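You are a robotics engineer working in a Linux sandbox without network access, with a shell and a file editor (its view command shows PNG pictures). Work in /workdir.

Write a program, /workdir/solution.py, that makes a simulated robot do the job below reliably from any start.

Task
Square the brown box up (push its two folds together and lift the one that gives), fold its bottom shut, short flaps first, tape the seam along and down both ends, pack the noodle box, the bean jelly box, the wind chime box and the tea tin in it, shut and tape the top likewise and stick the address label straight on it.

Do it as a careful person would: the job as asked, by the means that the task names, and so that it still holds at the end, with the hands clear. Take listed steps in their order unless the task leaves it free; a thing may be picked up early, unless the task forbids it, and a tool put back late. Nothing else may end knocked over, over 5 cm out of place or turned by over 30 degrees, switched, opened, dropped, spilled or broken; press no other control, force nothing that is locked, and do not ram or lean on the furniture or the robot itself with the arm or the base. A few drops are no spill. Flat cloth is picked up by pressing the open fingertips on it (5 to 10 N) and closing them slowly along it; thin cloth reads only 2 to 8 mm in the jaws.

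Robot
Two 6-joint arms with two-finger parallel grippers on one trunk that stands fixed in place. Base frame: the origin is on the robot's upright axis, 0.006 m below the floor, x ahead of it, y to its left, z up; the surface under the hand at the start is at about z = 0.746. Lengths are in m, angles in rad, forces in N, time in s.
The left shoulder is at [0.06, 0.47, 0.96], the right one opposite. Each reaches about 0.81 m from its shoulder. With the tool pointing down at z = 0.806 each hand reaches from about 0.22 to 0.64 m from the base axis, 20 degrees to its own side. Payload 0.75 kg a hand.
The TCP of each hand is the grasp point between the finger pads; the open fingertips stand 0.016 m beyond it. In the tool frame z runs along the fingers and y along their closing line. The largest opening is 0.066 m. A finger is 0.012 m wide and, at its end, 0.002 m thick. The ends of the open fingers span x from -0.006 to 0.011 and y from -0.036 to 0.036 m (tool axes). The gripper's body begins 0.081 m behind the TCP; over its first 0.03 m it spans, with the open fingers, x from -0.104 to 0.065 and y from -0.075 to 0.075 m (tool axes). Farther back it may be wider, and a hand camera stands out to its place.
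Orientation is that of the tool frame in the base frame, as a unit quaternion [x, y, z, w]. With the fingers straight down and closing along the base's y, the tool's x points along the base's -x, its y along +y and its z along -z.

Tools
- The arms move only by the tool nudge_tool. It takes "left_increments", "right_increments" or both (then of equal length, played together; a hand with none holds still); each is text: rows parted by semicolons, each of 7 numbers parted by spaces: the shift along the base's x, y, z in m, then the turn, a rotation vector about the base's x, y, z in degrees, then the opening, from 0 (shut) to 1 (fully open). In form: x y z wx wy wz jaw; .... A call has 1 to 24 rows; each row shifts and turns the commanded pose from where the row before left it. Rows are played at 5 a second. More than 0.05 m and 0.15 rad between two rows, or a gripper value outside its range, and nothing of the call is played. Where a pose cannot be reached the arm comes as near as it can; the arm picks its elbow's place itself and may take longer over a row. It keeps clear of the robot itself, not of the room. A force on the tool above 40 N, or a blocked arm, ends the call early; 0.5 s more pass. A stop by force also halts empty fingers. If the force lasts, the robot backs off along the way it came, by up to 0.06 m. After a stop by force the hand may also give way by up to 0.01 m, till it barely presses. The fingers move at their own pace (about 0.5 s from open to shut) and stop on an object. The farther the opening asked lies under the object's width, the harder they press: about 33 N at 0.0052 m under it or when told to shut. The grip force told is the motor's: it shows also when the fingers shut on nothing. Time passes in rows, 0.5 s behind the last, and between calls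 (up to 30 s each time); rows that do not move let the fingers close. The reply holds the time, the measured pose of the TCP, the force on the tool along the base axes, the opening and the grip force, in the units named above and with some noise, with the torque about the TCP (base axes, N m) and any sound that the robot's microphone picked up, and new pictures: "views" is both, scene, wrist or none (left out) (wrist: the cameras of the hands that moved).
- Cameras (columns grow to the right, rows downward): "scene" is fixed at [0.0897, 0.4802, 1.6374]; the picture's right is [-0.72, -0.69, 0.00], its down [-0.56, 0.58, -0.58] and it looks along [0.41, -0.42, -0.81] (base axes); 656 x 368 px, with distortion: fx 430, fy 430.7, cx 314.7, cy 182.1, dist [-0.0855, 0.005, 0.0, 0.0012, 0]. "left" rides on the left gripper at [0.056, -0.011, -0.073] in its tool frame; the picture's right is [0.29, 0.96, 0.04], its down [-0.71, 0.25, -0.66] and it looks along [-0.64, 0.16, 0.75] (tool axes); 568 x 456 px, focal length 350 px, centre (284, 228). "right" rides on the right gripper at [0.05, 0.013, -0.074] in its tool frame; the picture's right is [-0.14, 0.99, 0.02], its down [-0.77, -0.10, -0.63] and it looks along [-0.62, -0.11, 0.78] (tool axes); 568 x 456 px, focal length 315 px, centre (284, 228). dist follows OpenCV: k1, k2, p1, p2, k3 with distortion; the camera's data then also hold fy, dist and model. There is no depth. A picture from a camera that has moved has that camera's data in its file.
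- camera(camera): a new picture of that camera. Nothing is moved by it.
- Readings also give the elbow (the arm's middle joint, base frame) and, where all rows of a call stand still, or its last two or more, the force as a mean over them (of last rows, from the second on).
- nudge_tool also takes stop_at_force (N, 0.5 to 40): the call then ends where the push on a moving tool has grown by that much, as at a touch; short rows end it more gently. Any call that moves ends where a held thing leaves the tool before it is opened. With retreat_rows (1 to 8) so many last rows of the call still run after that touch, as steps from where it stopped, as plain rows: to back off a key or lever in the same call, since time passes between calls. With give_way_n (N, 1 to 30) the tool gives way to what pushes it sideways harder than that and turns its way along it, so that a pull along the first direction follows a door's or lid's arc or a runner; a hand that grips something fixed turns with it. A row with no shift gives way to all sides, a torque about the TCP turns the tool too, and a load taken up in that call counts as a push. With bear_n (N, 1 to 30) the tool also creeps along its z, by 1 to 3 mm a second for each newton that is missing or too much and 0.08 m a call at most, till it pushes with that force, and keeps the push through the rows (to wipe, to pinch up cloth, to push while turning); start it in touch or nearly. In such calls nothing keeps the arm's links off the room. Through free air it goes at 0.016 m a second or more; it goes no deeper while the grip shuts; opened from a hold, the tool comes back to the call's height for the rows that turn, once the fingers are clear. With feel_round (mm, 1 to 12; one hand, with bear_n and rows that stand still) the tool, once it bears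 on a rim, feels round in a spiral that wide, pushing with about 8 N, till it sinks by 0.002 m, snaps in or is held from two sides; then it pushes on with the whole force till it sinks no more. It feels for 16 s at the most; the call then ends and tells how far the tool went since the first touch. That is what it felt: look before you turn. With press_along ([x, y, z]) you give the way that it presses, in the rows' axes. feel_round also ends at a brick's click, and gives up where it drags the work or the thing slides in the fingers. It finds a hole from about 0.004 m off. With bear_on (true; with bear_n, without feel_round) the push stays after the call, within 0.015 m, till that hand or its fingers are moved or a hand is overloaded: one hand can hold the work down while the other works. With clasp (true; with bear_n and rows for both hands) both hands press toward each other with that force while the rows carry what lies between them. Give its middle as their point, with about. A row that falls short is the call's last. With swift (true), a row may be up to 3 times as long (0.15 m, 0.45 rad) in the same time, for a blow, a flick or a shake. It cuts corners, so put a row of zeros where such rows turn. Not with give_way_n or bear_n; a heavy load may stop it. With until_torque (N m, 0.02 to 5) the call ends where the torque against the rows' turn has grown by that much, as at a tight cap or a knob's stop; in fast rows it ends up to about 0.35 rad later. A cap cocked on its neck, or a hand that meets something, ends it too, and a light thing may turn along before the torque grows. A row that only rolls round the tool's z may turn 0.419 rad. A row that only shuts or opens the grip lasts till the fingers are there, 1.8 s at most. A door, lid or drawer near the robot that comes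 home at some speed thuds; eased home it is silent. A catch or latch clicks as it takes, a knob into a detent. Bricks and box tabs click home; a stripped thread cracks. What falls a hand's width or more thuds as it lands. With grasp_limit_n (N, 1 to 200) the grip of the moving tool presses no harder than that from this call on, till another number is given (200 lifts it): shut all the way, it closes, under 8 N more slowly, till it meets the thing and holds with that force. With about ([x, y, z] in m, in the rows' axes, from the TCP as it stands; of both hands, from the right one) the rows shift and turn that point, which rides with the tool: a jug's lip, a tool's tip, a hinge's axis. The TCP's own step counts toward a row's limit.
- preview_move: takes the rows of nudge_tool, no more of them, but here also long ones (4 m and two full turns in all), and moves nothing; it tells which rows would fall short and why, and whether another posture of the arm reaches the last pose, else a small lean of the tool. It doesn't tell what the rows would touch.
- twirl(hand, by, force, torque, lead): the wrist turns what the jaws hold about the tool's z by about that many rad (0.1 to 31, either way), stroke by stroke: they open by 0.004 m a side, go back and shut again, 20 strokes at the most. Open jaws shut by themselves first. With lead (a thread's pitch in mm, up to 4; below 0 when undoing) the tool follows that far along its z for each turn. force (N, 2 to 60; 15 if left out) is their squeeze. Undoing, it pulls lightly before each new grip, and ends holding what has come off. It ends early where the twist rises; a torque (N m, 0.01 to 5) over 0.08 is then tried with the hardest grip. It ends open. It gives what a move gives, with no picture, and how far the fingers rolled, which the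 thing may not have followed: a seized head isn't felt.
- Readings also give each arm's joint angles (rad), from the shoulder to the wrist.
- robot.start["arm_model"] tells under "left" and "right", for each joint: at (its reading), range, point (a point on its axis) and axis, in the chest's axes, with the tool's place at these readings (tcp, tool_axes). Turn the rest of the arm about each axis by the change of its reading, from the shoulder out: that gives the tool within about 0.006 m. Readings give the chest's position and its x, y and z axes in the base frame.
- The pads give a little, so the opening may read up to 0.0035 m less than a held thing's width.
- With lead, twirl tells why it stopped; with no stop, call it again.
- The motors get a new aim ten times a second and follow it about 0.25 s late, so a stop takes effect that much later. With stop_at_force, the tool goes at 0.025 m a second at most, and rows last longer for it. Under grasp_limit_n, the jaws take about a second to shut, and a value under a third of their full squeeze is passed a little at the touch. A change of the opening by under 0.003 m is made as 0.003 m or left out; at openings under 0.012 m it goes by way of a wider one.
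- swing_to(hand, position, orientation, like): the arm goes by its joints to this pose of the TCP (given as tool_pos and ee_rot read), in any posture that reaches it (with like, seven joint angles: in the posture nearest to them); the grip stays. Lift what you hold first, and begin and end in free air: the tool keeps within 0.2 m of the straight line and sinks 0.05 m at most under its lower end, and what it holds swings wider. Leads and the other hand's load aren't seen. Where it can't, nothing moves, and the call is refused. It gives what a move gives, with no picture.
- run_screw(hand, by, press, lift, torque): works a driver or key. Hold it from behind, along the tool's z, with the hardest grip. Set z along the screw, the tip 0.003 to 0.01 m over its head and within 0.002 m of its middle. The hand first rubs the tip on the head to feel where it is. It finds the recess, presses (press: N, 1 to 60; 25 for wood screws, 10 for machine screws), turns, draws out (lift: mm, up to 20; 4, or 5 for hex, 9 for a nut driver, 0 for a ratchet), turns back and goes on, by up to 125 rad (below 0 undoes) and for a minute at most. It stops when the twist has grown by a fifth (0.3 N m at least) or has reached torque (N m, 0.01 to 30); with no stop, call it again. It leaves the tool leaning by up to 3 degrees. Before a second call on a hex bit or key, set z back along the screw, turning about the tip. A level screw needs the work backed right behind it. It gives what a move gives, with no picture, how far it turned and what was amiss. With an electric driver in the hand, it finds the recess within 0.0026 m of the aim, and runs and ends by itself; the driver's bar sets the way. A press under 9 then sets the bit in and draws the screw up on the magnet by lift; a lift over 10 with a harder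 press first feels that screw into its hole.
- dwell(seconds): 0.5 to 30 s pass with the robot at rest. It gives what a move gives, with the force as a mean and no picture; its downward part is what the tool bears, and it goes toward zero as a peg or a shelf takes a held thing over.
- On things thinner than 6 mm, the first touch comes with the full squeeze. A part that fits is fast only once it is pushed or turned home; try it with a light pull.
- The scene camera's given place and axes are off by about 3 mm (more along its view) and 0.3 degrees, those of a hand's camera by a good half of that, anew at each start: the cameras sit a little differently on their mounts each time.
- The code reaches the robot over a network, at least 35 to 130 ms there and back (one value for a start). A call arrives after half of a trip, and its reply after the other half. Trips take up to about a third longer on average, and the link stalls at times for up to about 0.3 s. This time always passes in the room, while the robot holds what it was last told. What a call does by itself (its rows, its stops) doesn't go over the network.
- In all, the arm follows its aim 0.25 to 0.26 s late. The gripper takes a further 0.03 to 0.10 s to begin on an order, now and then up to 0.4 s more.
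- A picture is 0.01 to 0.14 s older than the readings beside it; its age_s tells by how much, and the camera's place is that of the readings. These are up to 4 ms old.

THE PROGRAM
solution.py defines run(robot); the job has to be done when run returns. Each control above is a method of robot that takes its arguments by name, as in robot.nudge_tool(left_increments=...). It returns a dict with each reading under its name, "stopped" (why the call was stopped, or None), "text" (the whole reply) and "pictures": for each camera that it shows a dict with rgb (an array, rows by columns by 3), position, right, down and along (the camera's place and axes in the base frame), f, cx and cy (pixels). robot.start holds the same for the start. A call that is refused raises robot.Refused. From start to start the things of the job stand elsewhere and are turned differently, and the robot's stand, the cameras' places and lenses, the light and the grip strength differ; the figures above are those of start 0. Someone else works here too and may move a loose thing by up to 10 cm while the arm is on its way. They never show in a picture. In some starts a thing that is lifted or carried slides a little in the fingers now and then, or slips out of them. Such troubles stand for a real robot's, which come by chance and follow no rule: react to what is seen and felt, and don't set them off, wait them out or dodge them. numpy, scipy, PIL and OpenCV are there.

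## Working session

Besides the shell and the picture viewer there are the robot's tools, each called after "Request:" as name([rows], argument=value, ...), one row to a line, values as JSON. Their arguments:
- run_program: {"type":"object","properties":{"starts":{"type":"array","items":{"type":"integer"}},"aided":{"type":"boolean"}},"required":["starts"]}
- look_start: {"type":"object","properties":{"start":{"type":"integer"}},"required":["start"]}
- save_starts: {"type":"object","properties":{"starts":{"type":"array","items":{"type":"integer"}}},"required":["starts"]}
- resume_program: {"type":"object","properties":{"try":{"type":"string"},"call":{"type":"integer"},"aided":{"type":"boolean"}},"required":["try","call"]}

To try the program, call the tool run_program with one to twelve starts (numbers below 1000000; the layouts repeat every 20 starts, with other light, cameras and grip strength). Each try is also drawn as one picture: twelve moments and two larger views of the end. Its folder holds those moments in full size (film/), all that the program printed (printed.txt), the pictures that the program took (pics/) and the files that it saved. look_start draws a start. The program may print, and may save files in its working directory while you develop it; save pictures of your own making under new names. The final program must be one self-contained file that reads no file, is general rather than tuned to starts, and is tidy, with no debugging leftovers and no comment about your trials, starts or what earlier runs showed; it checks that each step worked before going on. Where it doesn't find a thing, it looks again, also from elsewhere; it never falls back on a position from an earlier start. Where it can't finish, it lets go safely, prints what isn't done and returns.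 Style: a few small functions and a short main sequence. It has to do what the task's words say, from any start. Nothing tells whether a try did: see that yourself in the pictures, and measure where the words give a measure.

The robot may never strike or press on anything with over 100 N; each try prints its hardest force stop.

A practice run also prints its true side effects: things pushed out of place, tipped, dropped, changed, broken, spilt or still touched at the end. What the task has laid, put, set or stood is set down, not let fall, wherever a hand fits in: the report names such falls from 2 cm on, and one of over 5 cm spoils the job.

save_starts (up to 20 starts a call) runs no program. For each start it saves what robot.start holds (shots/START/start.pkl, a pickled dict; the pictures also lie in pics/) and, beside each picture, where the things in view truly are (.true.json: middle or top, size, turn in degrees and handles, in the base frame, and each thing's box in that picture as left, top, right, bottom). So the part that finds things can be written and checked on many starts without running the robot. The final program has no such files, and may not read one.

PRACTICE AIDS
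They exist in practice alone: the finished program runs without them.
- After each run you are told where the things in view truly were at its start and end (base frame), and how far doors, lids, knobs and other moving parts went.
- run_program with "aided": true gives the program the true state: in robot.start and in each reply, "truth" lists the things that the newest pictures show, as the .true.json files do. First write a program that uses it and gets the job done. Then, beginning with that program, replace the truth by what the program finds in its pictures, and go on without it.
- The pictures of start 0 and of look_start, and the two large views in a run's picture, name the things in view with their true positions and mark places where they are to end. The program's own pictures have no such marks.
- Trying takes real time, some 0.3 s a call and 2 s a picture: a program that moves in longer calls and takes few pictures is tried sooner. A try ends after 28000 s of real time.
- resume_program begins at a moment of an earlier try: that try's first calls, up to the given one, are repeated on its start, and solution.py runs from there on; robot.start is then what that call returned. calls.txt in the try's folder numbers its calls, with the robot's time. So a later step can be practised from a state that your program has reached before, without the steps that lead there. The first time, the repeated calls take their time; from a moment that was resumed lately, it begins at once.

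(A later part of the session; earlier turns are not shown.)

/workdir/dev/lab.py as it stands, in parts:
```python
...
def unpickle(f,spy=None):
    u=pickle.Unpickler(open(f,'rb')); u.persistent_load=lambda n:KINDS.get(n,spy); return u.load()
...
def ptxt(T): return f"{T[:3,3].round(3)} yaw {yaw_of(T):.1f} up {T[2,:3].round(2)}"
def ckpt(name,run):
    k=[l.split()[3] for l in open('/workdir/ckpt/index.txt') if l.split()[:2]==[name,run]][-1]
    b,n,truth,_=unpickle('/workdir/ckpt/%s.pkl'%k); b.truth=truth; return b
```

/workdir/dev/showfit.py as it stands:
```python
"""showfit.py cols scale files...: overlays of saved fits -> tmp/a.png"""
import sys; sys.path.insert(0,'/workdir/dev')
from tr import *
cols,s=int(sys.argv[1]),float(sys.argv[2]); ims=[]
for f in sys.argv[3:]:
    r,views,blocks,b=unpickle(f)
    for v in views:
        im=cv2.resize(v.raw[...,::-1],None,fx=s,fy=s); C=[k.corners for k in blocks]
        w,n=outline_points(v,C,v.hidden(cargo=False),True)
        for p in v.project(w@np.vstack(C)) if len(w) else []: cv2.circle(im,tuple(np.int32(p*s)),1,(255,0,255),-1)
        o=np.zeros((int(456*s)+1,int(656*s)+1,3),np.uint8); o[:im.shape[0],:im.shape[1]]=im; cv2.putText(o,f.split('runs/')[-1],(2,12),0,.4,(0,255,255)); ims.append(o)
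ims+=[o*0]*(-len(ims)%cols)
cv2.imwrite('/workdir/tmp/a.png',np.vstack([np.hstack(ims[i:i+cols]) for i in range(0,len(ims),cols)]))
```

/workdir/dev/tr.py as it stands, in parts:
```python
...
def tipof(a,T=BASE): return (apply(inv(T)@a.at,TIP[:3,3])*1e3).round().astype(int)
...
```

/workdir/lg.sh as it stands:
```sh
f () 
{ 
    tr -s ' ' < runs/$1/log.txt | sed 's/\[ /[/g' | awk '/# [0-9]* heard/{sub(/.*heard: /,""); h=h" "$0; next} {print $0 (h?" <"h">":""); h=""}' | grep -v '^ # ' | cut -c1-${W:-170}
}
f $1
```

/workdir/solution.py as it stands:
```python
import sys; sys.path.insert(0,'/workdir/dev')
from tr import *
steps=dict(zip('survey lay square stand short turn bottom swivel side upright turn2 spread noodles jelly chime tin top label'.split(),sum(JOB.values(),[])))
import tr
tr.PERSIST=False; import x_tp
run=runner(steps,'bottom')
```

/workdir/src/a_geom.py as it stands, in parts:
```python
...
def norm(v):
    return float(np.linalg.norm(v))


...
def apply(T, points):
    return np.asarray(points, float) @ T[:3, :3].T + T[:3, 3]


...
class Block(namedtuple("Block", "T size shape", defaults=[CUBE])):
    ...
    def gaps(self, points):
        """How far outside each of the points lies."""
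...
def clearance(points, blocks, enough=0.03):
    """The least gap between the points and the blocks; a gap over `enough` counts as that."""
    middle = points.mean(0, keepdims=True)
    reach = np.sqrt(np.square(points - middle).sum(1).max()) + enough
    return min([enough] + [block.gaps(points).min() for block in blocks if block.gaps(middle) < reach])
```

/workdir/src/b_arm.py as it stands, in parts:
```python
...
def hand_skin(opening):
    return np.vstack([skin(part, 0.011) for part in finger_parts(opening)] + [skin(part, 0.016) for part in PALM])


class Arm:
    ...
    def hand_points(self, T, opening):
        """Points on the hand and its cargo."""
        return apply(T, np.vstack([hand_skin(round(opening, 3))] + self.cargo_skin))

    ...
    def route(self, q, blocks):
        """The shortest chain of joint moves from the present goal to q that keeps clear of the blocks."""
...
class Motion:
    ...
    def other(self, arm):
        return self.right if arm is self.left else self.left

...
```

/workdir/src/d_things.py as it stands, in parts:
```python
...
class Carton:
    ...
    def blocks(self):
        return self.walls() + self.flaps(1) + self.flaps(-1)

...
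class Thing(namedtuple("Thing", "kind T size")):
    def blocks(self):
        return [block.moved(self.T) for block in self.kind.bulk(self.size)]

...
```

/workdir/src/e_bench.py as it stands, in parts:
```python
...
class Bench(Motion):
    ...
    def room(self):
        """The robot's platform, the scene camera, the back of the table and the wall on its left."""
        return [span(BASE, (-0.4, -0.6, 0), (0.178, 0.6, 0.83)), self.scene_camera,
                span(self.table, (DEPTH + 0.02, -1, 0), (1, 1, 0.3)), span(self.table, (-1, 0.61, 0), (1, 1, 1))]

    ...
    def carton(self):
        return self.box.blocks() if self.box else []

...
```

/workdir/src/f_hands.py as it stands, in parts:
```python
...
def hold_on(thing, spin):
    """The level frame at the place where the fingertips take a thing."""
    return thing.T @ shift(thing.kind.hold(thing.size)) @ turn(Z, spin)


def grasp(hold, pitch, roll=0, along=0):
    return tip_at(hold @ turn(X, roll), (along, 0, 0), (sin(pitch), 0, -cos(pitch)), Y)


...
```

```bash
cd /workdir && cat dev/rd.py; cat > dev/tp.py <<'E'
"""roller and left tip in the box frame during taping: tp.py RUN [shut1|shut2] [n]"""
import sys; sys.path.insert(0,'/workdir/dev')
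from tr import *
run=sys.argv[1]; name=sys.argv[2]
L=[l.split() for l in open('/workdir/ckpt/index.txt') if l.split()[:2]==[name,run]][0]
b=unpickle('/workdir/ckpt/%s.pkl'%L[3])[0]; n0=int(L[2])
R=np.loadtxt(f'/workdir/runs/{run}/readings.txt'); H=inv(grasp(hold_on(Thing(GUN,BASE,GUN.size),180),0))
for r in R[(R[:,0]>n0+20)&(R[:,0]<n0+60)]:
    b.left.reading=np.delete(r[2:9],2); b.right.reading=np.delete(r[15:22],2); p=(inv(b.box.T)@b.right.at@H@ROLLER.T)[:3,3]-(0,0,TOP)
    if abs(p[1])<.03 and p[0]<float(sys.argv[3]) and p[2]<.03: print(int(r[0]),(p*1e3).round(),'F',(r[22:25]@b.box.T[:3,:3]).round(),'tq %.2f'%(r[25:28]@b.right.at[:3,2]),'L',tipof(b.left,b.box.T),(r[9:12]@b.box.T[:3,:3]).round())
E
for r in 153_start18 153_start17 153_start19; do python3 dev/tp.py $r shut1 -0.05; echo; done
```

```text
"""rd.py RUN first last : tips and forces from readings"""
import sys; sys.path.insert(0,'/workdir/dev')
from lab import *
d=glob.glob('/workdir/runs/'+sys.argv[1])[0]; b=unpickle(sorted(glob.glob('/workdir/runs/*_'+d.split('_')[-1]+'/scan.pkl'))[-1])[1]
for l in open(d+'/readings.txt'):
    v=np.array(l.split(),float)
    if int(sys.argv[2])<=v[0]<=int(sys.argv[3]):
        s=f'{int(v[0])} {v[1]}'
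        for a,w in zip(b.arms,v[2:].reshape(2,13)):
            a.reading=np.delete(w[:7],2); s+=f" | {(apply(a.at,TIP[:3,3])*1e3).round().astype(int)} z{a.at[:3,2].round(2)} F{w[7:10].round().astype(int)}"+(f" q{a.q.round(2)}" if len(sys.argv)>4 else '')
        print(re.sub(r' +',' ',s))
281 [-64. -15.  16.] F [ 3. 12.  4.] tq -0.25 L [-8 66 57] [-10.   0.  16.]
282 [-115.  -12.   12.] F [  5. -11.   1.] tq -0.41 L [-8 66 57] [-10.   0.  16.]
283 [-141.  -13.   -8.] F [ 1. -1.  4.] tq 0.05 L [-8 66 57] [-10.   0.  16.]
284 [-128.   -4.  -11.] F [-12.   3.  11.] tq -0.28 L [-8 66 57] [-9.  1. 16.]
285 [-122.   -3.  -28.] F [-10.   3.  11.] tq -0.43 L [-8 66 56] [-9. -1. 16.]
286 [-122.   -3.  -29.] F [-10.   5.  11.] tq -0.47 L [-8 66 56] [-9.  1. 16.]
287 [-162.  -15.   -6.] F [ -2.   1. -14.] tq 0.16 L [-8 66 56] [-8.  0. 16.]

300 [-60.  -6.  14.] F [  4. -10.   5.] tq -0.40 L [-8 67 56] [-2.  1. 17.]
301 [-111.   -5.   12.] F [  7. -10.   2.] tq -0.57 L [-8 67 56] [-2.  1. 16.]
302 [-138.   -7.  -18.] F [1. 2. 2.] tq 0.35 L [-8 67 56] [-2. -0. 17.]
303 [-121.   -6.  -39.] F [-6.  0.  4.] tq 0.69 L [-8 67 56] [-1.  1. 16.]
304 [-160.   -7.    1.] F [ -1.   1. -13.] tq 0.14 L [-8 67 56] [-2.  1. 16.]

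238 [-62. -14.  18.] F [3. 4. 2.] tq -0.19 L [-9 65 57] [-1.  1. 16.]
239 [-114.  -10.   15.] F [  7. -12.   1.] tq -0.51 L [-9 65 57] [-1.  1. 16.]
240 [-141.  -11.  -13.] F [1. 4. 3.] tq 0.30 L [-9 65 57] [-1.  0. 15.]
241 [-121.   -9.  -35.] F [-6.  2.  4.] tq 0.67 L [-9 65 57] [-2. -0. 17.]
242 [-161.  -12.   -1.] F [ -0.   0. -15.] tq 0.11 L [-9 65 57] [-1.  0. 16.]
```

```bash
cd /workdir && cat dev/peek.py; cp dev/peek.py solution.py
```

```text
import sys; sys.path.insert(0,'/workdir/dev')
from lab import *
def run(robot):
    ims=[]; T={}
    for c in('scene','left','right'):
        r=robot.camera(camera=c); im=np.asarray(r['pictures'][c]['rgb'])[...,::-1]; T.update({t['name']:t for t in r.get('truth',[])}); ims.append(cv2.resize(im,None,fx=368/len(im),fy=368/len(im),interpolation=cv2.INTER_AREA))
    im=np.hstack(ims); cv2.imwrite('/workdir/tmp/a.png',im); cv2.imwrite('peek.png',im); log('c',T.get('brown box left wall',{}).get('now'))
    for n,t in T.items():
        if 'brown box ' not in n: log(n,t.get('centre'),t.get('yaw'),t.get('tilt'))
    log({k:v for k,v in robot.start.items() if 'tool_pos' in k or 'width' in k})
    spy=Spy(robot); B,c=true_box(spy,('scene','left','right')); log(ptxt(B),c,'folds',apply(B,[s*vec(.115+.08*cos(c),.08*sin(c),0) for s in(-1,1)]).round(3).tolist())
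```

Request:
resume_program(try="153_start18", call=284, aided=true)

```text
start 18: the program ran to its end; ended at 599 s after 6 calls; force stops 0; side effects: gift box back bottom is still touched; gift gun is still touched; picture: runs/155_start18/film.png
truly, at the start (base frame, m): noodle box middle [0.456, 0.201, 0.751], turned -101.0 degrees; brown box inside top [0.448, 0.04, 0.817], turned -91.0 degrees; bean jelly box middle [0.432, 0.292, 0.75], turned -82.0 degrees; wind chime box middle [0.36, -0.302, 0.763], turned 153.0 degrees; tea tin middle [0.498, 0.396, 0.769], turned -79.0 degrees; address label middle [0.646, 0.267, 0.809], turned -91.0 degrees; brown box back bottom flap middle [0.398, -0.119, 0.745], turned to 0.0 degrees (shut 90.0, open 0.0); brown box front bottom flap middle [0.401, 0.041, 0.736], turned to 0.0 degrees (shut 90.0, open 0.0); brown box left bottom flap middle [0.405, 0.076, 0.742], turned to 0.0 degrees (shut 90.0, open 0.0); brown box back wall middle [0.49, -0.121, 0.745], turned to 178.0 degrees (shut 90.0, open 0.0); brown box left wall middle [0.493, 0.074, 0.742], turned to 2.0 degrees (shut 90.0, open 0.0); brown box back top flap middle [0.581, -0.122, 0.745], turned to 0.0 degrees (shut 90.0, open 0.0); brown box front top flap middle [0.584, 0.038, 0.736], turned to 0.0 degrees (shut 90.0, open 0.0); brown box left top flap middle [0.58, 0.073, 0.742], turned to 0.0 degrees (shut 90.0, open 0.0)
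truly, at the end (base frame, m): brown box middle [0.428, -0.11, 0.865], turned -31.0 degrees; noodle box middle [0.387, 0.427, 0.751], turned 22.0 degrees; brown box inside top [0.47, -0.041, 0.91], turned -31.0 degrees; bean jelly box middle [0.432, 0.292, 0.75], turned -82.0 degrees; wind chime box middle [0.362, -0.511, 0.763], turned 112.0 degrees; tea tin middle [0.498, 0.396, 0.769], turned -79.0 degrees; address label middle [0.646, 0.267, 0.809], turned -91.0 degrees; brown box back bottom flap middle [0.486, -0.002, 0.916], turned to 90.3 degrees (shut 90.0, open 0.0); red tape gun middle [0.275, 0.08, 1.025], turned -37.0 degrees; brown box back wall middle [0.507, 0.032, 0.865], turned to 87.7 degrees (shut 90.0, open 0.0); brown box left bottom flap middle [0.403, 0.002, 0.912], turned to 90.0 degrees (shut 90.0, open 0.0); brown box front bottom flap middle [0.449, -0.076, 0.916], turned to 90.2 degrees (shut 90.0, open 0.0); brown box right bottom flap middle [0.532, -0.08, 0.912], turned to 90.0 degrees (shut 90.0, open 0.0); brown box back top flap middle [0.507, 0.032, 0.774], turned to 1.2 degrees (shut 90.0, open 0.0); brown box front top flap middle [0.428, -0.111, 0.774], turned to -0.1 degrees (shut 90.0, open 0.0); label feeder middle [0.672, 0.266, 0.771], turned -91.0 degrees
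truly, parts that move: brown box back bottom flap turns from 90 (shut) to 0 (open) degrees: 0 at the start, 0 to 90.3 on the way, 90.3 at the end; brown box front bottom flap turns from 90 (shut) to 0 (open) degrees: 0 at the start, 0 to 90.3 on the way, 90.2 at the end; brown box left bottom flap turns from 90 (shut) to 0 (open) degrees: 0 at the start, 0 to 90 on the way, 90 at the end; brown box back wall turns from 90 (shut) to 0 (open) degrees: 178 at the start, 87.7 to 178 on the way, 87.7 at the end; brown box left wall turns from 90 (shut) to 0 (open) degrees: 2 at the start, 2 to 92.3 on the way, 92.3 at the end; brown box back top flap turns from 90 (shut) to 0 (open) degrees: 0 at the start, 0 to 1.2 on the way, 1.2 at the end; brown box front top flap turns from 90 (shut) to 0 (open) degrees: 0 at the start, -0.1 to 1.2 on the way, -0.1 at the end; brown box left top flap turns from 90 (shut) to 0 (open) degrees: 0 at the start, 0 to 0 on the way, 0 at the end
```

View /workdir/tmp/a.png

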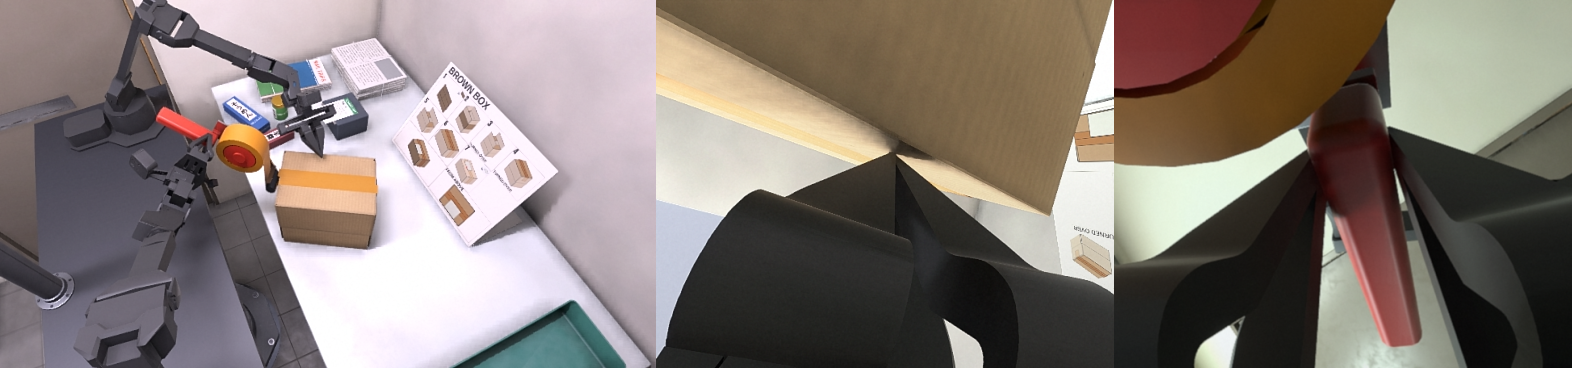

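```bash
cd /workdir && ls runs/155_start18/pics | head; ls runs/153_start18/pics | sed -n '100,140p' | tr '\n' ' '
```

```text
331_scene.json
331_scene.png
332_left.json
332_left.png
333_right.json
333_right.png
334_scene.json
334_scene.png
335_left.json
335_left.png
260_scene.png 261_scene.json 261_scene.png 271_right.json 271_right.png 273_scene.json 273_scene.png 274_scene.json 274_scene.png 278_right.json 278_right.png 281_right.json 281_right.png 286_right.json 286_right.png 296_right.json 296_right.png 299_right.json 299_right.png 301_left.json 301_left.png 307_right.json 307_right.png 309_left.json 309_left.png 339_left.json 339_left.png 344_right.json 344_right.png 346_scene.json 346_scene.png 347_scene.json 347_scene.png 350_left.json 350_left.png 353_right.json 353_right.png 364_left.json 364_left.png 367_right.json 367_right.png 
```

```bash
cd /workdir && python3 dev/rd.py 153_start18 503 516 | cut -d'|' -f1,3; sed -n '509,514p' runs/153_start18/calls.txt | cut -c1-200; ls runs/153_start18/fit_5*; python3 dev/showfit.py 2 0.8 runs/153_start18/fit_52*tape.pkl
```

```text
503 1021.4 | [ 533 -412 799] z[-0. -0. -1.] F[4 0 5]
504 1022.3 | [ 532 -412 798] z[ 0. -0. -1.] F[15 1 -6]
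505 1023.1 | [ 532 -411 800] z[ 0. 0. -1.] F[17 1 -4]
506 1024.2 | [ 532 -411 800] z[ 0. 0. -1.] F[18 2 -5]
508 1025.5 | [ 529 -411 787] z[-0.01 0. -1. ] F[-2 0 5]
509 1027.1 | [ 530 -411 755] z[-0. 0. -1.] F[4 1 5]
510 1028.3 | [ 530 -411 755] z[-0. 0. -1.] F[9 1 9]
511 1031.2 | [ 462 -419 822] z[-0.34 -0.04 -0.94] F[-4 0 0]
512 1032.0 | [ 463 -419 822] z[-0.33 -0.04 -0.94] F[ 9 1 -1]
513 1033.3 | [ 463 -418 822] z[-0.33 -0.04 -0.94] F[-4 -1 -2]
514 1034.9 | [ 474 -417 868] z[-0.34 -0.04 -0.94] F[-1 0 -8]
515 1036.1 | [ 475 -417 907] z[-0.32 -0.04 -0.95] F[-1 0 -7]
516 1040.1 | [ 467 -384 921] z[-0.09 -0.01 -1. ] F[18 3 0]
509 1027.1 s nudge_tool
510 1028.3 s nudge_tool
511 1031.2 s nudge_tool
512 1032.0 s swing_to
513 1033.3 s nudge_tool
514 1034.9 s nudge_tool
runs/153_start18/fit_500_tape.pkl
runs/153_start18/fit_507_close.pkl
runs/153_start18/fit_522_tape.pkl
runs/153_start18/fit_528_tape.pkl
runs/153_start18/fit_540_tape.pkl
runs/153_start18/fit_546_tape.pkl
runs/153_start18/fit_552_tape.pkl
```

View /workdir/tmp/a.png

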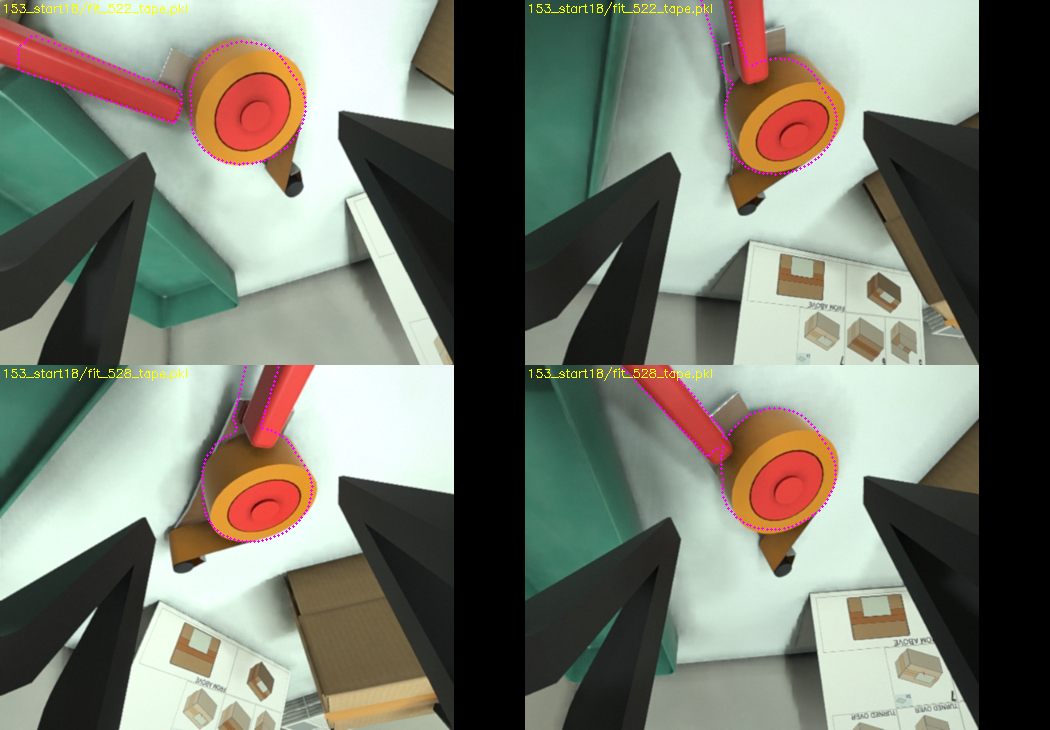

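```bash
cd /workdir && python3 dev/rd.py 153_start16 340 352 q; cp dev/peek.py solution.py; sed -n '340,352p' runs/153_start16/calls.txt | tr '\n' ';'
```

```text
340 683.5 | [365 94 821] z[ 0.9 -0. -0.43] F[ 2 -4 4] q[ 1.28 0.64 1.92 -1.55 1.05 2.45] | [ 379 -161 1019] z[ 0.13 0.34 -0.93] F[13 9 2] q[ 0.68 0.07 1.62 0.2 1.14 -0.25]
341 686.8 | [364 93 820] z[ 0.9 -0.01 -0.43] F[ 1 -4 3] q[ 1.29 0.64 1.92 -1.55 1.05 2.46] | [ 367 -188 884] z[ 0.49 -0.27 -0.83] F[2 3 5] q[ 1.03 0.3 1.85 -0.69 1.08 1.2 ]
342 689.8 | [364 93 820] z[ 0.9 -0.01 -0.43] F[ 1 -4 5] q[ 1.29 0.64 1.92 -1.55 1.05 2.46] | [ 361 -139 822] z[ 0.9 -0.01 -0.43] F[2 4 4] q[ 1.26 0.56 2.1 -1.61 1.05 2.63]
343 691.6 | [408 92 820] z[ 0.9 -0.01 -0.43] F[-7 12 7] q[ 1.18 0.67 1.86 -1.62 0.99 2.42] | [ 404 -140 820] z[ 0.91 -0.01 -0.42] F[ -7 -10 6] q[ 1.15 0.6 2.04 -1.7 1. 2.61]
344 692.8 | [409 93 820] z[ 0.9 -0.01 -0.43] F[-6 11 6] q[ 1.18 0.67 1.86 -1.62 0.99 2.41] | [ 405 -140 819] z[ 0.91 -0.01 -0.42] F[-4 -5 5] q[ 1.15 0.6 2.04 -1.71 0.99 2.61]
345 696.6 | [424 126 909] z[ 0.22 -0.48 -0.85] F[-14 10 -3] q[ 0.65 0.26 1.8 0.44 0.62 -0.03] | [ 422 -173 912] z[ 0.26 0.5 -0.83] F[-13 -6 0] q[ 0.55 0.16 1.96 0.56 0.58 -0.16]
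346 700.4 | [470 145 857] z[-0.45 -0.81 -0.38] F[-21 6 4] q[ 0.29 0.92 1.19 1.13 1.55 -0.38] | [ 468 -194 859] z[-0.4 0.84 -0.37] F[-15 -3 5] q[ 0.19 0.84 1.36 1.12 1.54 -0.49]
347 706.9 | [471 145 858] z[-0.45 -0.81 -0.38] F[-20 6 4] q[ 0.29 0.92 1.19 1.13 1.55 -0.38] | [ 468 -194 859] z[-0.4 0.84 -0.37] F[-16 -3 4] q[ 0.19 0.84 1.36 1.12 1.54 -0.49]
348 708.9 | [470 127 885] z[-0.44 -0.52 -0.73] F[-24 11 -1] q[0.43 0.85 0.95 0.72 1.58 0.17] | [ 468 -175 884] z[-0.41 0.55 -0.73] F[-4 -1 -8] q[0.34 0.74 1.17 0.72 1.51 0.08]
349 710.1 | [470 126 885] z[-0.44 -0.52 -0.73] F[-18 9 0] q[0.43 0.86 0.95 0.72 1.58 0.17] | [ 468 -176 884] z[-0.41 0.55 -0.73] F[-3 -1 -7] q[0.34 0.74 1.17 0.71 1.52 0.08]
350 711.7 | [471 153 917] z[-0.45 -0.52 -0.73] F[ 21 -11 -4] q[0.38 0.79 0.97 0.71 1.65 0.17] | [ 467 -203 921] z[-0.41 0.55 -0.73] F[21 7 -2] q[0.29 0.66 1.19 0.7 1.59 0.08]
351 715.0 | [347 127 995] z[ 0.15 -0.35 -0.92] F[ 12 -12 4] q[ 0.81 0.06 1.71 0.16 1.01 -0.2 ] | [ 466 -203 920] z[-0.41 0.55 -0.73] F[21 8 -2] q[0.29 0.66 1.19 0.7 1.59 0.08]
352 716.0 | [347 127 995] z[ 0.15 -0.35 -0.92] F[ 13 -12 3] q[ 0.81 0.06 1.71 0.16 1.01 -0.2 ] | [ 466 -203 920] z[-0.41 0.55 -0.73] F[21 7 -2] q[0.29 0.66 1.19 0.7 1.59 0.08]
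340 683.5 s nudge_tool;341 686.8 s nudge_tool;342 689.8 s nudge_tool;343 691.6 s nudge_tool;344 692.8 s nudge_tool;345 696.6 s nudge_tool;346 700.4 s nudge_tool;347 706.9 s dwell;348 708.9 s nudge_tool;349 710.1 s nudge_tool;350 711.7 s nudge_tool;351 715.0 s nudge_tool;352 716.0 s dwell;
```

Request:
resume_program(try="153_start16", call=345, aided=true)

```text
start 16: the program ran to its end; ended at 697 s after 6 calls; force stops 0; side effects: gift box left top is still touched; picture: runs/156_start16/film.png
truly, at the start (base frame, m): brown box middle [0.486, -0.022, 0.739], turned -100.0 degrees; noodle box middle [0.514, 0.217, 0.754], turned -97.0 degrees; brown box inside top [0.442, -0.014, 0.821], turned -100.0 degrees; bean jelly box middle [0.412, 0.313, 0.753], turned 148.0 degrees; wind chime box middle [0.56, 0.319, 0.766], turned 140.0 degrees; tea tin middle [0.379, -0.332, 0.772], turned -89.0 degrees; address label middle [0.709, 0.203, 0.813], turned -74.0 degrees; brown box back bottom flap middle [0.367, -0.163, 0.749], turned to 0.0 degrees (shut 90.0, open 0.0); brown box front bottom flap middle [0.396, -0.005, 0.739], turned to 0.0 degrees (shut 90.0, open 0.0); brown box left bottom flap middle [0.406, 0.028, 0.746], turned to 0.0 degrees (shut 90.0, open 0.0); brown box back wall middle [0.457, -0.179, 0.749], turned to 178.0 degrees (shut 90.0, open 0.0); brown box left wall middle [0.492, 0.013, 0.746], turned to 2.0 degrees (shut 90.0, open 0.0); brown box back top flap middle [0.547, -0.196, 0.749], turned to 0.0 degrees (shut 90.0, open 0.0); brown box front top flap middle [0.576, -0.039, 0.739], turned to 0.0 degrees (shut 90.0, open 0.0); brown box left top flap middle [0.578, -0.003, 0.746], turned to 0.0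 degrees (shut 90.0, open 0.0)
truly, at the end (base frame, m): brown box middle [0.527, -0.035, 0.921], turned -101.0 degrees; noodle box middle [0.514, 0.217, 0.754], turned -97.0 degrees; brown box inside top [0.499, -0.046, 0.833], turned -101.0 degrees; bean jelly box middle [0.412, 0.313, 0.753], turned 148.0 degrees; wind chime box middle [0.415, 0.493, 0.766], turned 94.0 degrees; tea tin middle [0.376, -0.52, 0.772], turned -10.0 degrees; address label middle [0.709, 0.203, 0.813], turned -74.0 degrees; brown box left top flap middle [0.436, 0.116, 0.9], turned to -17.7 degrees (shut 90.0, open 0.0); brown box right wall middle [0.447, -0.144, 0.884], turned to 92.2 degrees (shut 90.0, open 0.0); brown box right top flap middle [0.388, -0.121, 0.945], turned to 0.8 degrees (shut 90.0, open 0.0); brown box left wall middle [0.491, 0.081, 0.842], turned to 92.2 degrees (shut 90.0, open 0.0); brown box right bottom flap middle [0.487, -0.117, 0.846], turned to 90.0 degrees (shut 90.0, open 0.0); brown box front top flap middle [0.466, -0.012, 0.985], turned to -1.3 degrees (shut 90.0, open 0.0); brown box back top flap middle [0.351, -0.004, 0.869], turned to 1.3 degrees (shut 90.0, open 0.0); brown box left bottom flap middle [0.514, 0.03, 0.816], turned to 90.0 degrees (shut 90.0, open 0.0); brown box front bottom flap middle [0.532, -0.048, 0.858], turned to 90.2 degrees (shut 90.0, open 0.0)
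truly, parts that move: brown box back bottom flap turns from 90 (shut) to 0 (open) degrees: 0 at the start, -0.4 to 90.3 on the way, 90.3 at the end; brown box front bottom flap turns from 90 (shut) to 0 (open) degrees: 0 at the start, -0.2 to 90.3 on the way, 90.2 at the end; brown box left bottom flap turns from 90 (shut) to 0 (open) degrees: 0 at the start, 0 to 148.1 on the way, 90 at the end; brown box back wall turns from 90 (shut) to 0 (open) degrees: 178 at the start, 45 to 178 on the way, 87.8 at the end; brown box left wall turns from 90 (shut) to 0 (open) degrees: 2 at the start, 2 to 135 on the way, 92.2 at the end; brown box back top flap turns from 90 (shut) to 0 (open) degrees: 0 at the start, 0 to 3.7 on the way, 1.3 at the end; brown box front top flap turns from 90 (shut) to 0 (open) degrees: 0 at the start, -1.4 to 1.2 on the way, -1.3 at the end; brown box left top flap turns from 90 (shut) to 0 (open) degrees: 0 at the start, -17.7 to 0.7 on the way, -17.7 at the end
```

View /workdir/tmp/a.png

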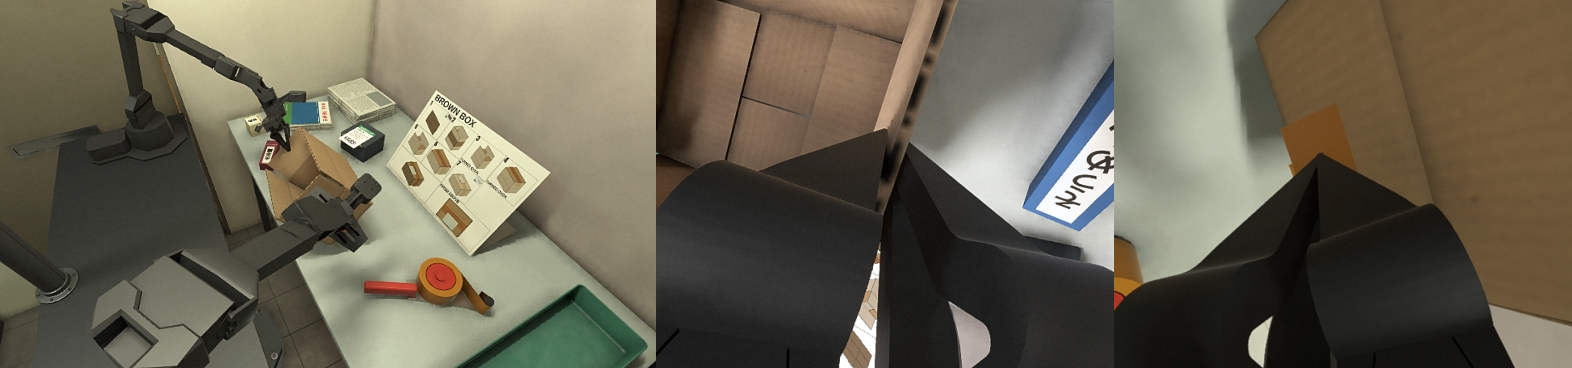

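```bash
cd /workdir && W=200 ./lg.sh 153_start16 | sed -n '/CKPT bottom/,/CKPT side/p'; tail -3 runs/156_start16/log.txt | cut -c1-300
```

```text
CKPT bottom 153_start16 310 t=617
 box [86] moved [3. 0.] 0 c=92 [90 90 90 90] err [1. 0. -2.] 0.5 c=92 b[90 90 90 90] t[-0 2 0 -0]
CKPT swivel 153_start16 324 t=640
 box [86] moved [3. -1.] -1 c=92 [89 89 90 89] err [1. -0. -1.] 0.2 c=92 b[90 90 90 90] t[-0 1 0 -1]
CKPT side 153_start16 339 t=678
address label [0.709, 0.203, 0.813] -74.0 0
{'left_tool_pos': [0.4245, 0.1271, 0.924], 'left_gripper_width': 0.0024, 'right_tool_pos': [0.4196, -0.1822, 0.9282], 'right_gripper_width': 0.0}
[ 0.469 -0.031  0.863] yaw -101.2 up [ 0.18 -0.7  -0.69] 92.2 folds [[0.548, 0.076, 0.899], [0.391, -0.139, 0.827]]
```

Request:
resume_program(try="153_start16", call=344, aided=true)

```text
start 16: the program ran to its end; ended at 693 s after 6 calls; force stops 0; side effects: gift box left top is still touched; gift box right top is still touched; picture: runs/157_start16/film.png
truly, at the start (base frame, m): brown box middle [0.486, -0.022, 0.739], turned -100.0 degrees; noodle box middle [0.514, 0.217, 0.754], turned -97.0 degrees; brown box inside top [0.442, -0.014, 0.821], turned -100.0 degrees; bean jelly box middle [0.412, 0.313, 0.753], turned 148.0 degrees; wind chime box middle [0.56, 0.319, 0.766], turned 140.0 degrees; tea tin middle [0.379, -0.332, 0.772], turned -89.0 degrees; address label middle [0.709, 0.203, 0.813], turned -74.0 degrees; brown box back bottom flap middle [0.367, -0.163, 0.749], turned to 0.0 degrees (shut 90.0, open 0.0); brown box front bottom flap middle [0.396, -0.005, 0.739], turned to 0.0 degrees (shut 90.0, open 0.0); brown box left bottom flap middle [0.406, 0.028, 0.746], turned to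 0.0 degrees (shut 90.0, open 0.0); brown box back wall middle [0.457, -0.179, 0.749], turned to 178.0 degrees (shut 90.0, open 0.0); brown box left wall middle [0.492, 0.013, 0.746], turned to 2.0 degrees (shut 90.0, open 0.0); brown box back top flap middle [0.547, -0.196, 0.749], turned to 0.0 degrees (shut 90.0, open 0.0); brown box front top flap middle [0.576, -0.039, 0.739], turned to 0.0 degrees (shut 90.0, open 0.0); brown box left top flap middle [0.578, -0.003, 0.746], turned to 0.0 degrees (shut 90.0, open 0.0)
truly, at the end (base frame, m): brown box middle [0.52, -0.026, 0.903], turned -87.0 degrees; noodle box middle [0.514, 0.217, 0.754], turned -97.0 degrees; brown box inside top [0.565, -0.024, 0.821], turned -87.0 degrees; bean jelly box middle [0.412, 0.313, 0.753], turned 148.0 degrees; wind chime box middle [0.415, 0.493, 0.766], turned 94.0 degrees; tea tin middle [0.376, -0.52, 0.772], turned -10.0 degrees; address label middle [0.709, 0.203, 0.813], turned -74.0 degrees; brown box left top flap middle [0.427, 0.092, 0.821], turned to -3.1 degrees (shut 90.0, open 0.0); brown box right top flap middle [0.438, -0.144, 0.821], turned to -0.2 degrees (shut 90.0, open 0.0); brown box left wall middle [0.514, 0.093, 0.821], turned to 92.2 degrees (shut 90.0, open 0.0); brown box right wall middle [0.525, -0.14, 0.821], turned to 92.2 degrees (shut 90.0, open 0.0); brown box front top flap middle [0.429, -0.031, 0.904], turned to -1.3 degrees (shut 90.0, open 0.0); brown box back top flap middle [0.428, -0.024, 0.74], turned to 1.3 degrees (shut 90.0, open 0.0); brown box left bottom flap middle [0.563, 0.055, 0.819], turned to 90.0 degrees (shut 90.0, open 0.0); brown box right bottom flap middle [0.57, -0.097, 0.823], turned to 90.0 degrees (shut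 90.0, open 0.0); brown box back wall middle [0.52, -0.02, 0.739], turned to 87.8 degrees (shut 90.0, open 0.0)
truly, parts that move: brown box back bottom flap turns from 90 (shut) to 0 (open) degrees: 0 at the start, -0.4 to 90.3 on the way, 90.3 at the end; brown box front bottom flap turns from 90 (shut) to 0 (open) degrees: 0 at the start, -0.2 to 90.3 on the way, 90.2 at the end; brown box left bottom flap turns from 90 (shut) to 0 (open) degrees: 0 at the start, 0 to 148.1 on the way, 90 at the end; brown box back wall turns from 90 (shut) to 0 (open) degrees: 178 at the start, 45 to 178 on the way, 87.8 at the end; brown box left wall turns from 90 (shut) to 0 (open) degrees: 2 at the start, 2 to 135 on the way, 92.2 at the end; brown box back top flap turns from 90 (shut) to 0 (open) degrees: 0 at the start, 0 to 3.7 on the way, 1.3 at the end; brown box front top flap turns from 90 (shut) to 0 (open) degrees: 0 at the start, -1.4 to 1.2 on the way, -1.3 at the end; brown box left top flap turns from 90 (shut) to 0 (open) degrees: 0 at the start, -3.1 to 0.7 on the way, -3.1 at the end
```

View /workdir/tmp/a.png

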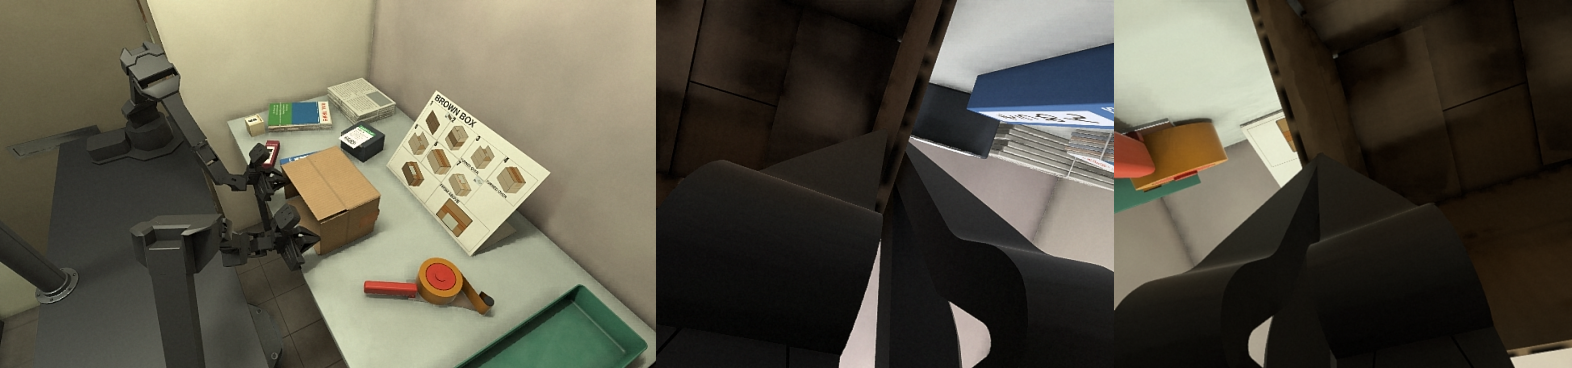

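```bash
cd /workdir && tail -2 runs/157_start16/log.txt | cut -c1-300; grep -c "left the tool" runs/1[3-5]*/log.txt | grep -v ':0' | tr '\n' ' '
```

```text
{'left_tool_pos': [0.3881, 0.08, 0.8264], 'left_gripper_width': 0.0025, 'right_tool_pos': [0.3969, -0.1502, 0.831], 'right_gripper_width': 0.0}
[ 0.52  -0.023  0.821] yaw -87.3 up [-0. -1.  0.] 92.2 folds [[0.514, 0.089, 0.901], [0.525, -0.135, 0.741]]
runs/136_start10/log.txt:5 runs/136_start11/log.txt:2 runs/139_start12/log.txt:2 runs/139_start6/log.txt:6 runs/139_start7/log.txt:2 runs/140_start7/log.txt:2 runs/141_start7/log.txt:4 runs/142_start13/log.txt:2 runs/143_start13/log.txt:2 runs/149_start0/log.txt:2 runs/149_start3/log.txt:2 runs/153_start14/log.txt:2 runs/153_start15/log.txt:2 runs/153_start18/log.txt:2 
```

```bash
cd /workdir/tmp && cat > t16.py <<'E'
import sys; sys.path.insert(0,'/workdir/dev')
from tr import *
b=ckpt('side','153_start16'); R={int(r[0]):r for r in np.loadtxt('/workdir/runs/153_start16/readings.txt')}
print(ptxt(b.box.T))
for a,c in zip(b.arms,(2,15)):
  Q=[np.delete(R[n][c:c+7],2)+a.offset for n in range(339,344)]
  for n,(p,q) in enumerate(zip(Q,Q[1:])):
    if norm(p-q)<.02: continue
    out=[]
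    for k in np.linspace(p,q,9):
        P=a.hand_points(a.fk(k),.04); G=np.array([B.gaps(P) for B in b.carton()]); i,j=np.unravel_index(G.argmin(),G.shape); out.append((round(G.min()*1e3),int(i),tuple((hand_skin(.04)[j]*1e3).round().astype(int).tolist())))
    print(a.name,340+n,[o[0] for o in out],min(out))
E
python3 t16.py
```

```text
[ 0.51  -0.026  0.82 ] yaw -91.3 up [0. 1. 0.]
left 340 [122, 76, 48, 34, 20, 8, 7, 3, 25] (3, 6, (-2, -22, 16))
left 343 [25, 21, 18, 16, 16, 16, 16, 16, 16] (16, 6, (-2, 20, 16))
right 341 [117, 92, 69, 50, 37, 30, 23, 17, 13] (13, 5, (-14, 34, -14))
right 342 [13, 10, 9, 8, 5, 3, 0, 9, 24] (0, 4, (-2, 22, 16))
right 343 [24, 21, 18, 17, 17, 17, 17, 17, 18] (17, 4, (-2, -20, 16))
```

```bash
cd /workdir/tmp && cat >> t16.py <<'E'
print()
for a,c,n in zip(b.arms,(2,15),(340,342)):
    q=np.delete(R[n][c:c+7],2)+a.offset
    ch=a.route(q,b.room()+b.carton()+[b.top(CEILING)]+b.other(a).blocks(b.other(a).q))
    for p,k in zip(ch,ch[1:]):
        print(a.name,apply(a.fk(p),TIP[:3,3]).round(3),[round(1e3*clearance(a.hand_points(a.fk(x),.04),b.carton(),.1)) for x in np.linspace(p,k,12)],[round(1e3*clearance(a.hand_points(a.fk(x),.04),[b.top(CEILING)],.1)) for x in np.linspace(p,k,12)])
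    a.reading=q-a.offset; a.wanted=a.reading
E
python3 t16.py | tail -8
```

```text
right 341 [117, 92, 69, 50, 37, 30, 23, 17, 13] (13, 5, (-14, 34, -14))
right 342 [13, 10, 9, 8, 5, 3, 0, 9, 24] (0, 4, (-2, 22, 16))
right 343 [24, 21, 18, 17, 17, 17, 17, 17, 18] (17, 4, (-2, -20, 16))

left [0.377 0.121 1.026] [100, 100, 100, 100, 100, 100, 100, 100, 100, 100, 100, 100] [100, 100, 100, 100, 100, 100, 100, 100, 100, 100, 100, 100]
left [0.34  0.088 1.026] [100, 92, 66, 42, 29, 22, 16, 13, 10, 5, 8, 25] [100, 100, 100, 100, 84, 65, 49, 37, 26, 16, 6, -5]
right [ 0.374 -0.16   1.02 ] [100, 90, 65, 47, 38, 32, 28, 25, 25, 29, 39, 55] [100, 100, 100, 100, 97, 83, 72, 65, 61, 59, 58, 58]
right [ 0.321 -0.109  0.882] [55, 52, 49, 44, 41, 37, 33, 30, 27, 25, 24, 24] [58, 52, 46, 41, 35, 30, 24, 19, 13, 7, 2, -4]
```

```bash
cd /workdir && cat runs/1{36,39,49,53}_*/log.txt | grep '^  box \[' | sed 's/^  box \[\([^]]*\)\].*/\1/' | awk -F', ' '{m=0; for(i=1;i<=NF;i++) if($i>m) m=$i; print int(m/3)*3}' | sort -n | uniq -c | tr -s ' \n' ' '; echo; for d in runs/1{36,39,49,53}_*; do W=300 ./lg.sh $(basename $d) | grep -A1 '^ box \[\([0-9]*, \)*[67][0-9]\]' | grep -v '^--\|^ locate\|^ >' | sed 's/ moved [^]]*]//' | cut -c1-110 | head -4; done | head -50
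```

```text
 1 12 1 33 5 42 2 57 2 60 9 69 4 72 13 75 38 78 64 81 119 84 73 87 38 90 19 93 
 box [81, 78] -0 c=87 [-37 2 -38 0] err [3. -0. 4.] 0.3 c=92 b[90 90 90 90] t[-38 1 -37 -0]
CKPT upright 136_start10 668 t=1314
 box [75, 79] -1 c=88 [-38 2 -39 0] err [-3. -1. 3.] -0.1 c=92 b[90 90 90 90] t[-38 1 -38 -1]
CKPT upright 136_start8 337 t=701
 box [76, 78] 1 c=93 [87 90 90 89] err [3. -1. 1.] -0.4 c=92 b[90 90 90 90] t[-0 1 -0 -0]
CKPT side 136_start9 524 t=1078
 box [77, 77] -0 c=88 [-37 3 -38 0] err [2. 2. 2.] -0.1 c=92 b[90 90 90 90] t[-37 1 -37 2]
CKPT upright 139_start12 342 t=727
 box [79, 78] 0 c=88 [-38 4 -38 0] err [-3. 2. 2.] 0.6 c=92 b[90 90 90 90] t[-38 1 -38 1]
CKPT upright 139_start13 427 t=882
 box [80, 78] -0 c=33 [0 0 0 0] err [3. -0. 2.] -0.3 c=32 b[-0 0 0 0] t[-0 0 0 0]
CKPT pushed 139_start9 150 t=287
 box [79, 79] 0 c=92 [90 90 90 91] err [1. 1. 0.] 0.6 c=92 b[90 90 90 90] t[-0 -1 0 0] < rip, rip rip, rip, ri
 box [78, 79] -0 c=87 [-39 3 -38 1] err [0. 5. 4.] 0.6 c=92 b[90 90 90 90] t[-40 1 -39 0]
CKPT upright 149_start1 442 t=860
 box [78, 78] 1 c=93 [90 89 90 90] err [3. 0. -1.] 0.0 c=92 b[90 90 90 90] t[0 -1 -0 0]
CKPT swivel 149_start3 313 t=639
 box [76, 77] 0 c=88 [-37 2 -38 0] err [3. -0. 1.] 0.1 c=92 b[90 90 90 90] t[-37 1 -37 -0]
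CKPT upright 149_start3 348 t=723
 box [76, 77] -0 c=32 [0 0 0 0] err [3. 4. 1.] 0.7 c=33 b[-0 0 0 0] t[-0 0 0 0]
CKPT pushed 153_start15 159 t=308
 box [72, 72] 0 c=90 [0 0 0 0] err [2. 5. 1.] 1.0 c=89 b[-0 0 0 0] t[0 0 0 0]
CKPT square 153_start15 186 t=370
 box [71, 76] -0 c=88 [-31 1 -14 0] err [1. -1. 0.] 0.5 c=92 b[90 90 90 90] t[1 1 -12 -1]
CKPT upright 153_start16 360 t=724
 box [72, 76] -0 c=88 [-41 0 -12 2] err [1. -0. 0.] 0.7 c=92 b[90 90 90 90] t[1 0 -12 -1]
CKPT turn2 153_start16 378 t=754
 box [71, 71] -0 c=90 [0 0 0 0] err [-2. 3. -1.] 0.1 c=89 b[-0 0 0 0] t[0 -0 0 0]
CKPT square 153_start17 198 t=403
 box [75, 73] -0 c=87 [90 1 91 -1] err [1. 5. -1.] 0.5 c=88 b[92 0 91 -2] t[0 0 -0 1]
CKPT turn 153_start17 247 t=514
 box [80, 79] -0 c=88 [-34 -53 -36 -50] err [6. -6. 3.] -0.2 c=92 b[90 90 90 90] t[-35 -50 -36 -52]
CKPT jelly 153_start19 422 t=842
 box [80, 79] 0 c=88 [-34 -53 -36 -50] err [6. -6. 3.] -0.2 c=92 b[90 90 90 90] t[-35 -50 -36 -52]
CKPT tin 153_start19 490 t=963
```

```bash
cd /workdir && ls shots | tr '\n' ' '; cat dev/ed.py; cat dev/data.py
```

```text
0 1 10 11 12 13 14 15 16 17 18 19 2 3 4 5 6 7 8 9 def edit(p,*pairs):
    import glob; p=p if '/' in p else glob.glob('/workdir/src/'+p+'*.py')[0]
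    s=open(p).read()
    for a,b in zip(pairs[::2],pairs[1::2]):
        if isinstance(a,tuple): i=s.index(a[0]); j=s.index(a[1],i) if a[1] else len(s); s=s[:i]+b+s[j:]; continue
        assert s.count(a)==1,(s.count(a),a)
        s=s.replace(a,b)
    open(p,'w').write(s)
import sys; sys.path.insert(0,'/workdir/dev')
from lab import *
def surveys():
    for f in sorted(glob.glob('/workdir/runs/*/survey.pkl')):
        D=pickle.load(open(f,'rb')); arms={n:Arm(n,D['start']) for n in('left','right')}; V=[]
        for e in D['views']:
            for n,a in arms.items(): a.reading,a.width=e['states'][n]
            v=View(e['pic'],list(arms.values()),arms.get(e['cam'])); v.tag=e['tag']; v.cam=e['cam']; v.truth={t['name']:t for t in e['truth']}; V.append(v)
        yield f.split('/')[-2].split('start')[1],arms,V,D['truth']
def balance(V,z=.74):
    for cam in('scene','left','right'):
        W=[v for v in V if v.cam==cam]; w=np.median(np.vstack([v.table_grey(z) for v in W]),0)
        for v in W: v.white=w
def draw(v,bodies,hidden=None,colour=None,merged=True,zoom=None):
    im=np.ascontiguousarray(v.rgb.clip(0,255).astype(np.uint8)[...,::-1]); h=v.hidden() if hidden is None else hidden
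    im[h]=im[h]*.5+(60,0,60)
    if colour: im=np.uint8(im*.6+colour(v)[...,None]*(0,100,100))
    w,n=outline_points(v,bodies,h,merged); P=v.project(w@np.vstack(bodies))
    if zoom:
        K=v.project(np.vstack(bodies)).clip(-50,700); c=(K.max(0)+K.min(0))/2; s=zoom/(np.ptp(K,axis=0).max()*1.3+10); M=np.array([[s,0,zoom/2-s*c[0]],[0,s,zoom/2-s*c[1]]]); im=cv2.warpAffine(im,M,(zoom,zoom),flags=cv2.INTER_CUBIC); P=P*s+M[:,2]
    for p in P: cv2.circle(im,np.int32(p*8),8,(0,255,0),-1,cv2.LINE_AA,3)
    return im
def sheet(ims,cols,sc=1):
    ims=[cv2.resize(i,None,fx=sc,fy=sc,interpolation=cv2.INTER_AREA) for i in ims]; H=max(i.shape[0] for i in ims);W=max(i.shape[1] for i in ims)
    ims=[np.pad(i,((0,H-i.shape[0]),(0,W-i.shape[1]),(0,0))) for i in ims]
    while len(ims)%cols: ims.append(np.zeros_like(ims[0]))
    cv2.imwrite('/workdir/tmp/a.png',np.vstack([np.hstack(ims[i:i+cols]) for i in range(0,len(ims),cols)]))
def true_flatbox(T):
    P=[(-.08,0,'brown box'),(.0799,0,'brown box back wall'),(-.1151,0,'brown box left wall'),(.115,0,'brown box right wall')]
    for u,w,h in((-.08,'front',.0911),(.0799,'back',.0911),(-.1151,'left',.0872),(.115,'right',.0872)): P+=[(u,h,f'brown box {w} top flap'),(u,-h,f'brown box {w} bottom flap')]
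    P=[p for p in P if p[2] in T]; A=np.array([complex(*p[:2]) for p in P]); B=np.array([complex(*T[p[2]]['centre'][:2]) for p in P])
    r=np.sum((B-B.mean())*np.conj(A-A.mean())); r/=abs(r); c=B.mean()-r*A.mean()
    z=np.mean([T[n]['centre'][2]-d for n,d in(('brown box',.002),('brown box back wall',.0116),('brown box left wall',.0088),('brown box right wall',.0048)) if n in T])
    return vec(c.real,c.imag,z,np.degrees(np.angle(r)))
import json
TRUE={'noodle box':(NOODLES,90),'bean jelly box':(JELLY,90),'wind chime box':(CHIME,0),'tea tin':(TIN,0),'red tape gun':(GUN,0),'address label':(LABEL,0)}
def layouts():
    for s in range(20):
        T={}
        for f in glob.glob(f'/workdir/shots/{s}/pics/*.true.json'):
            J=json.load(open(f)); T.update({t['name']:t for t in (J if isinstance(J,list) else J['things'])})
        for f in glob.glob('/workdir/runs/*/survey.pkl'):
            if int(f.split('/')[-2].split('start')[1])%20==s: T={**pickle.load(open(f,'rb'))['truth'],**T}
        yield s,T
```

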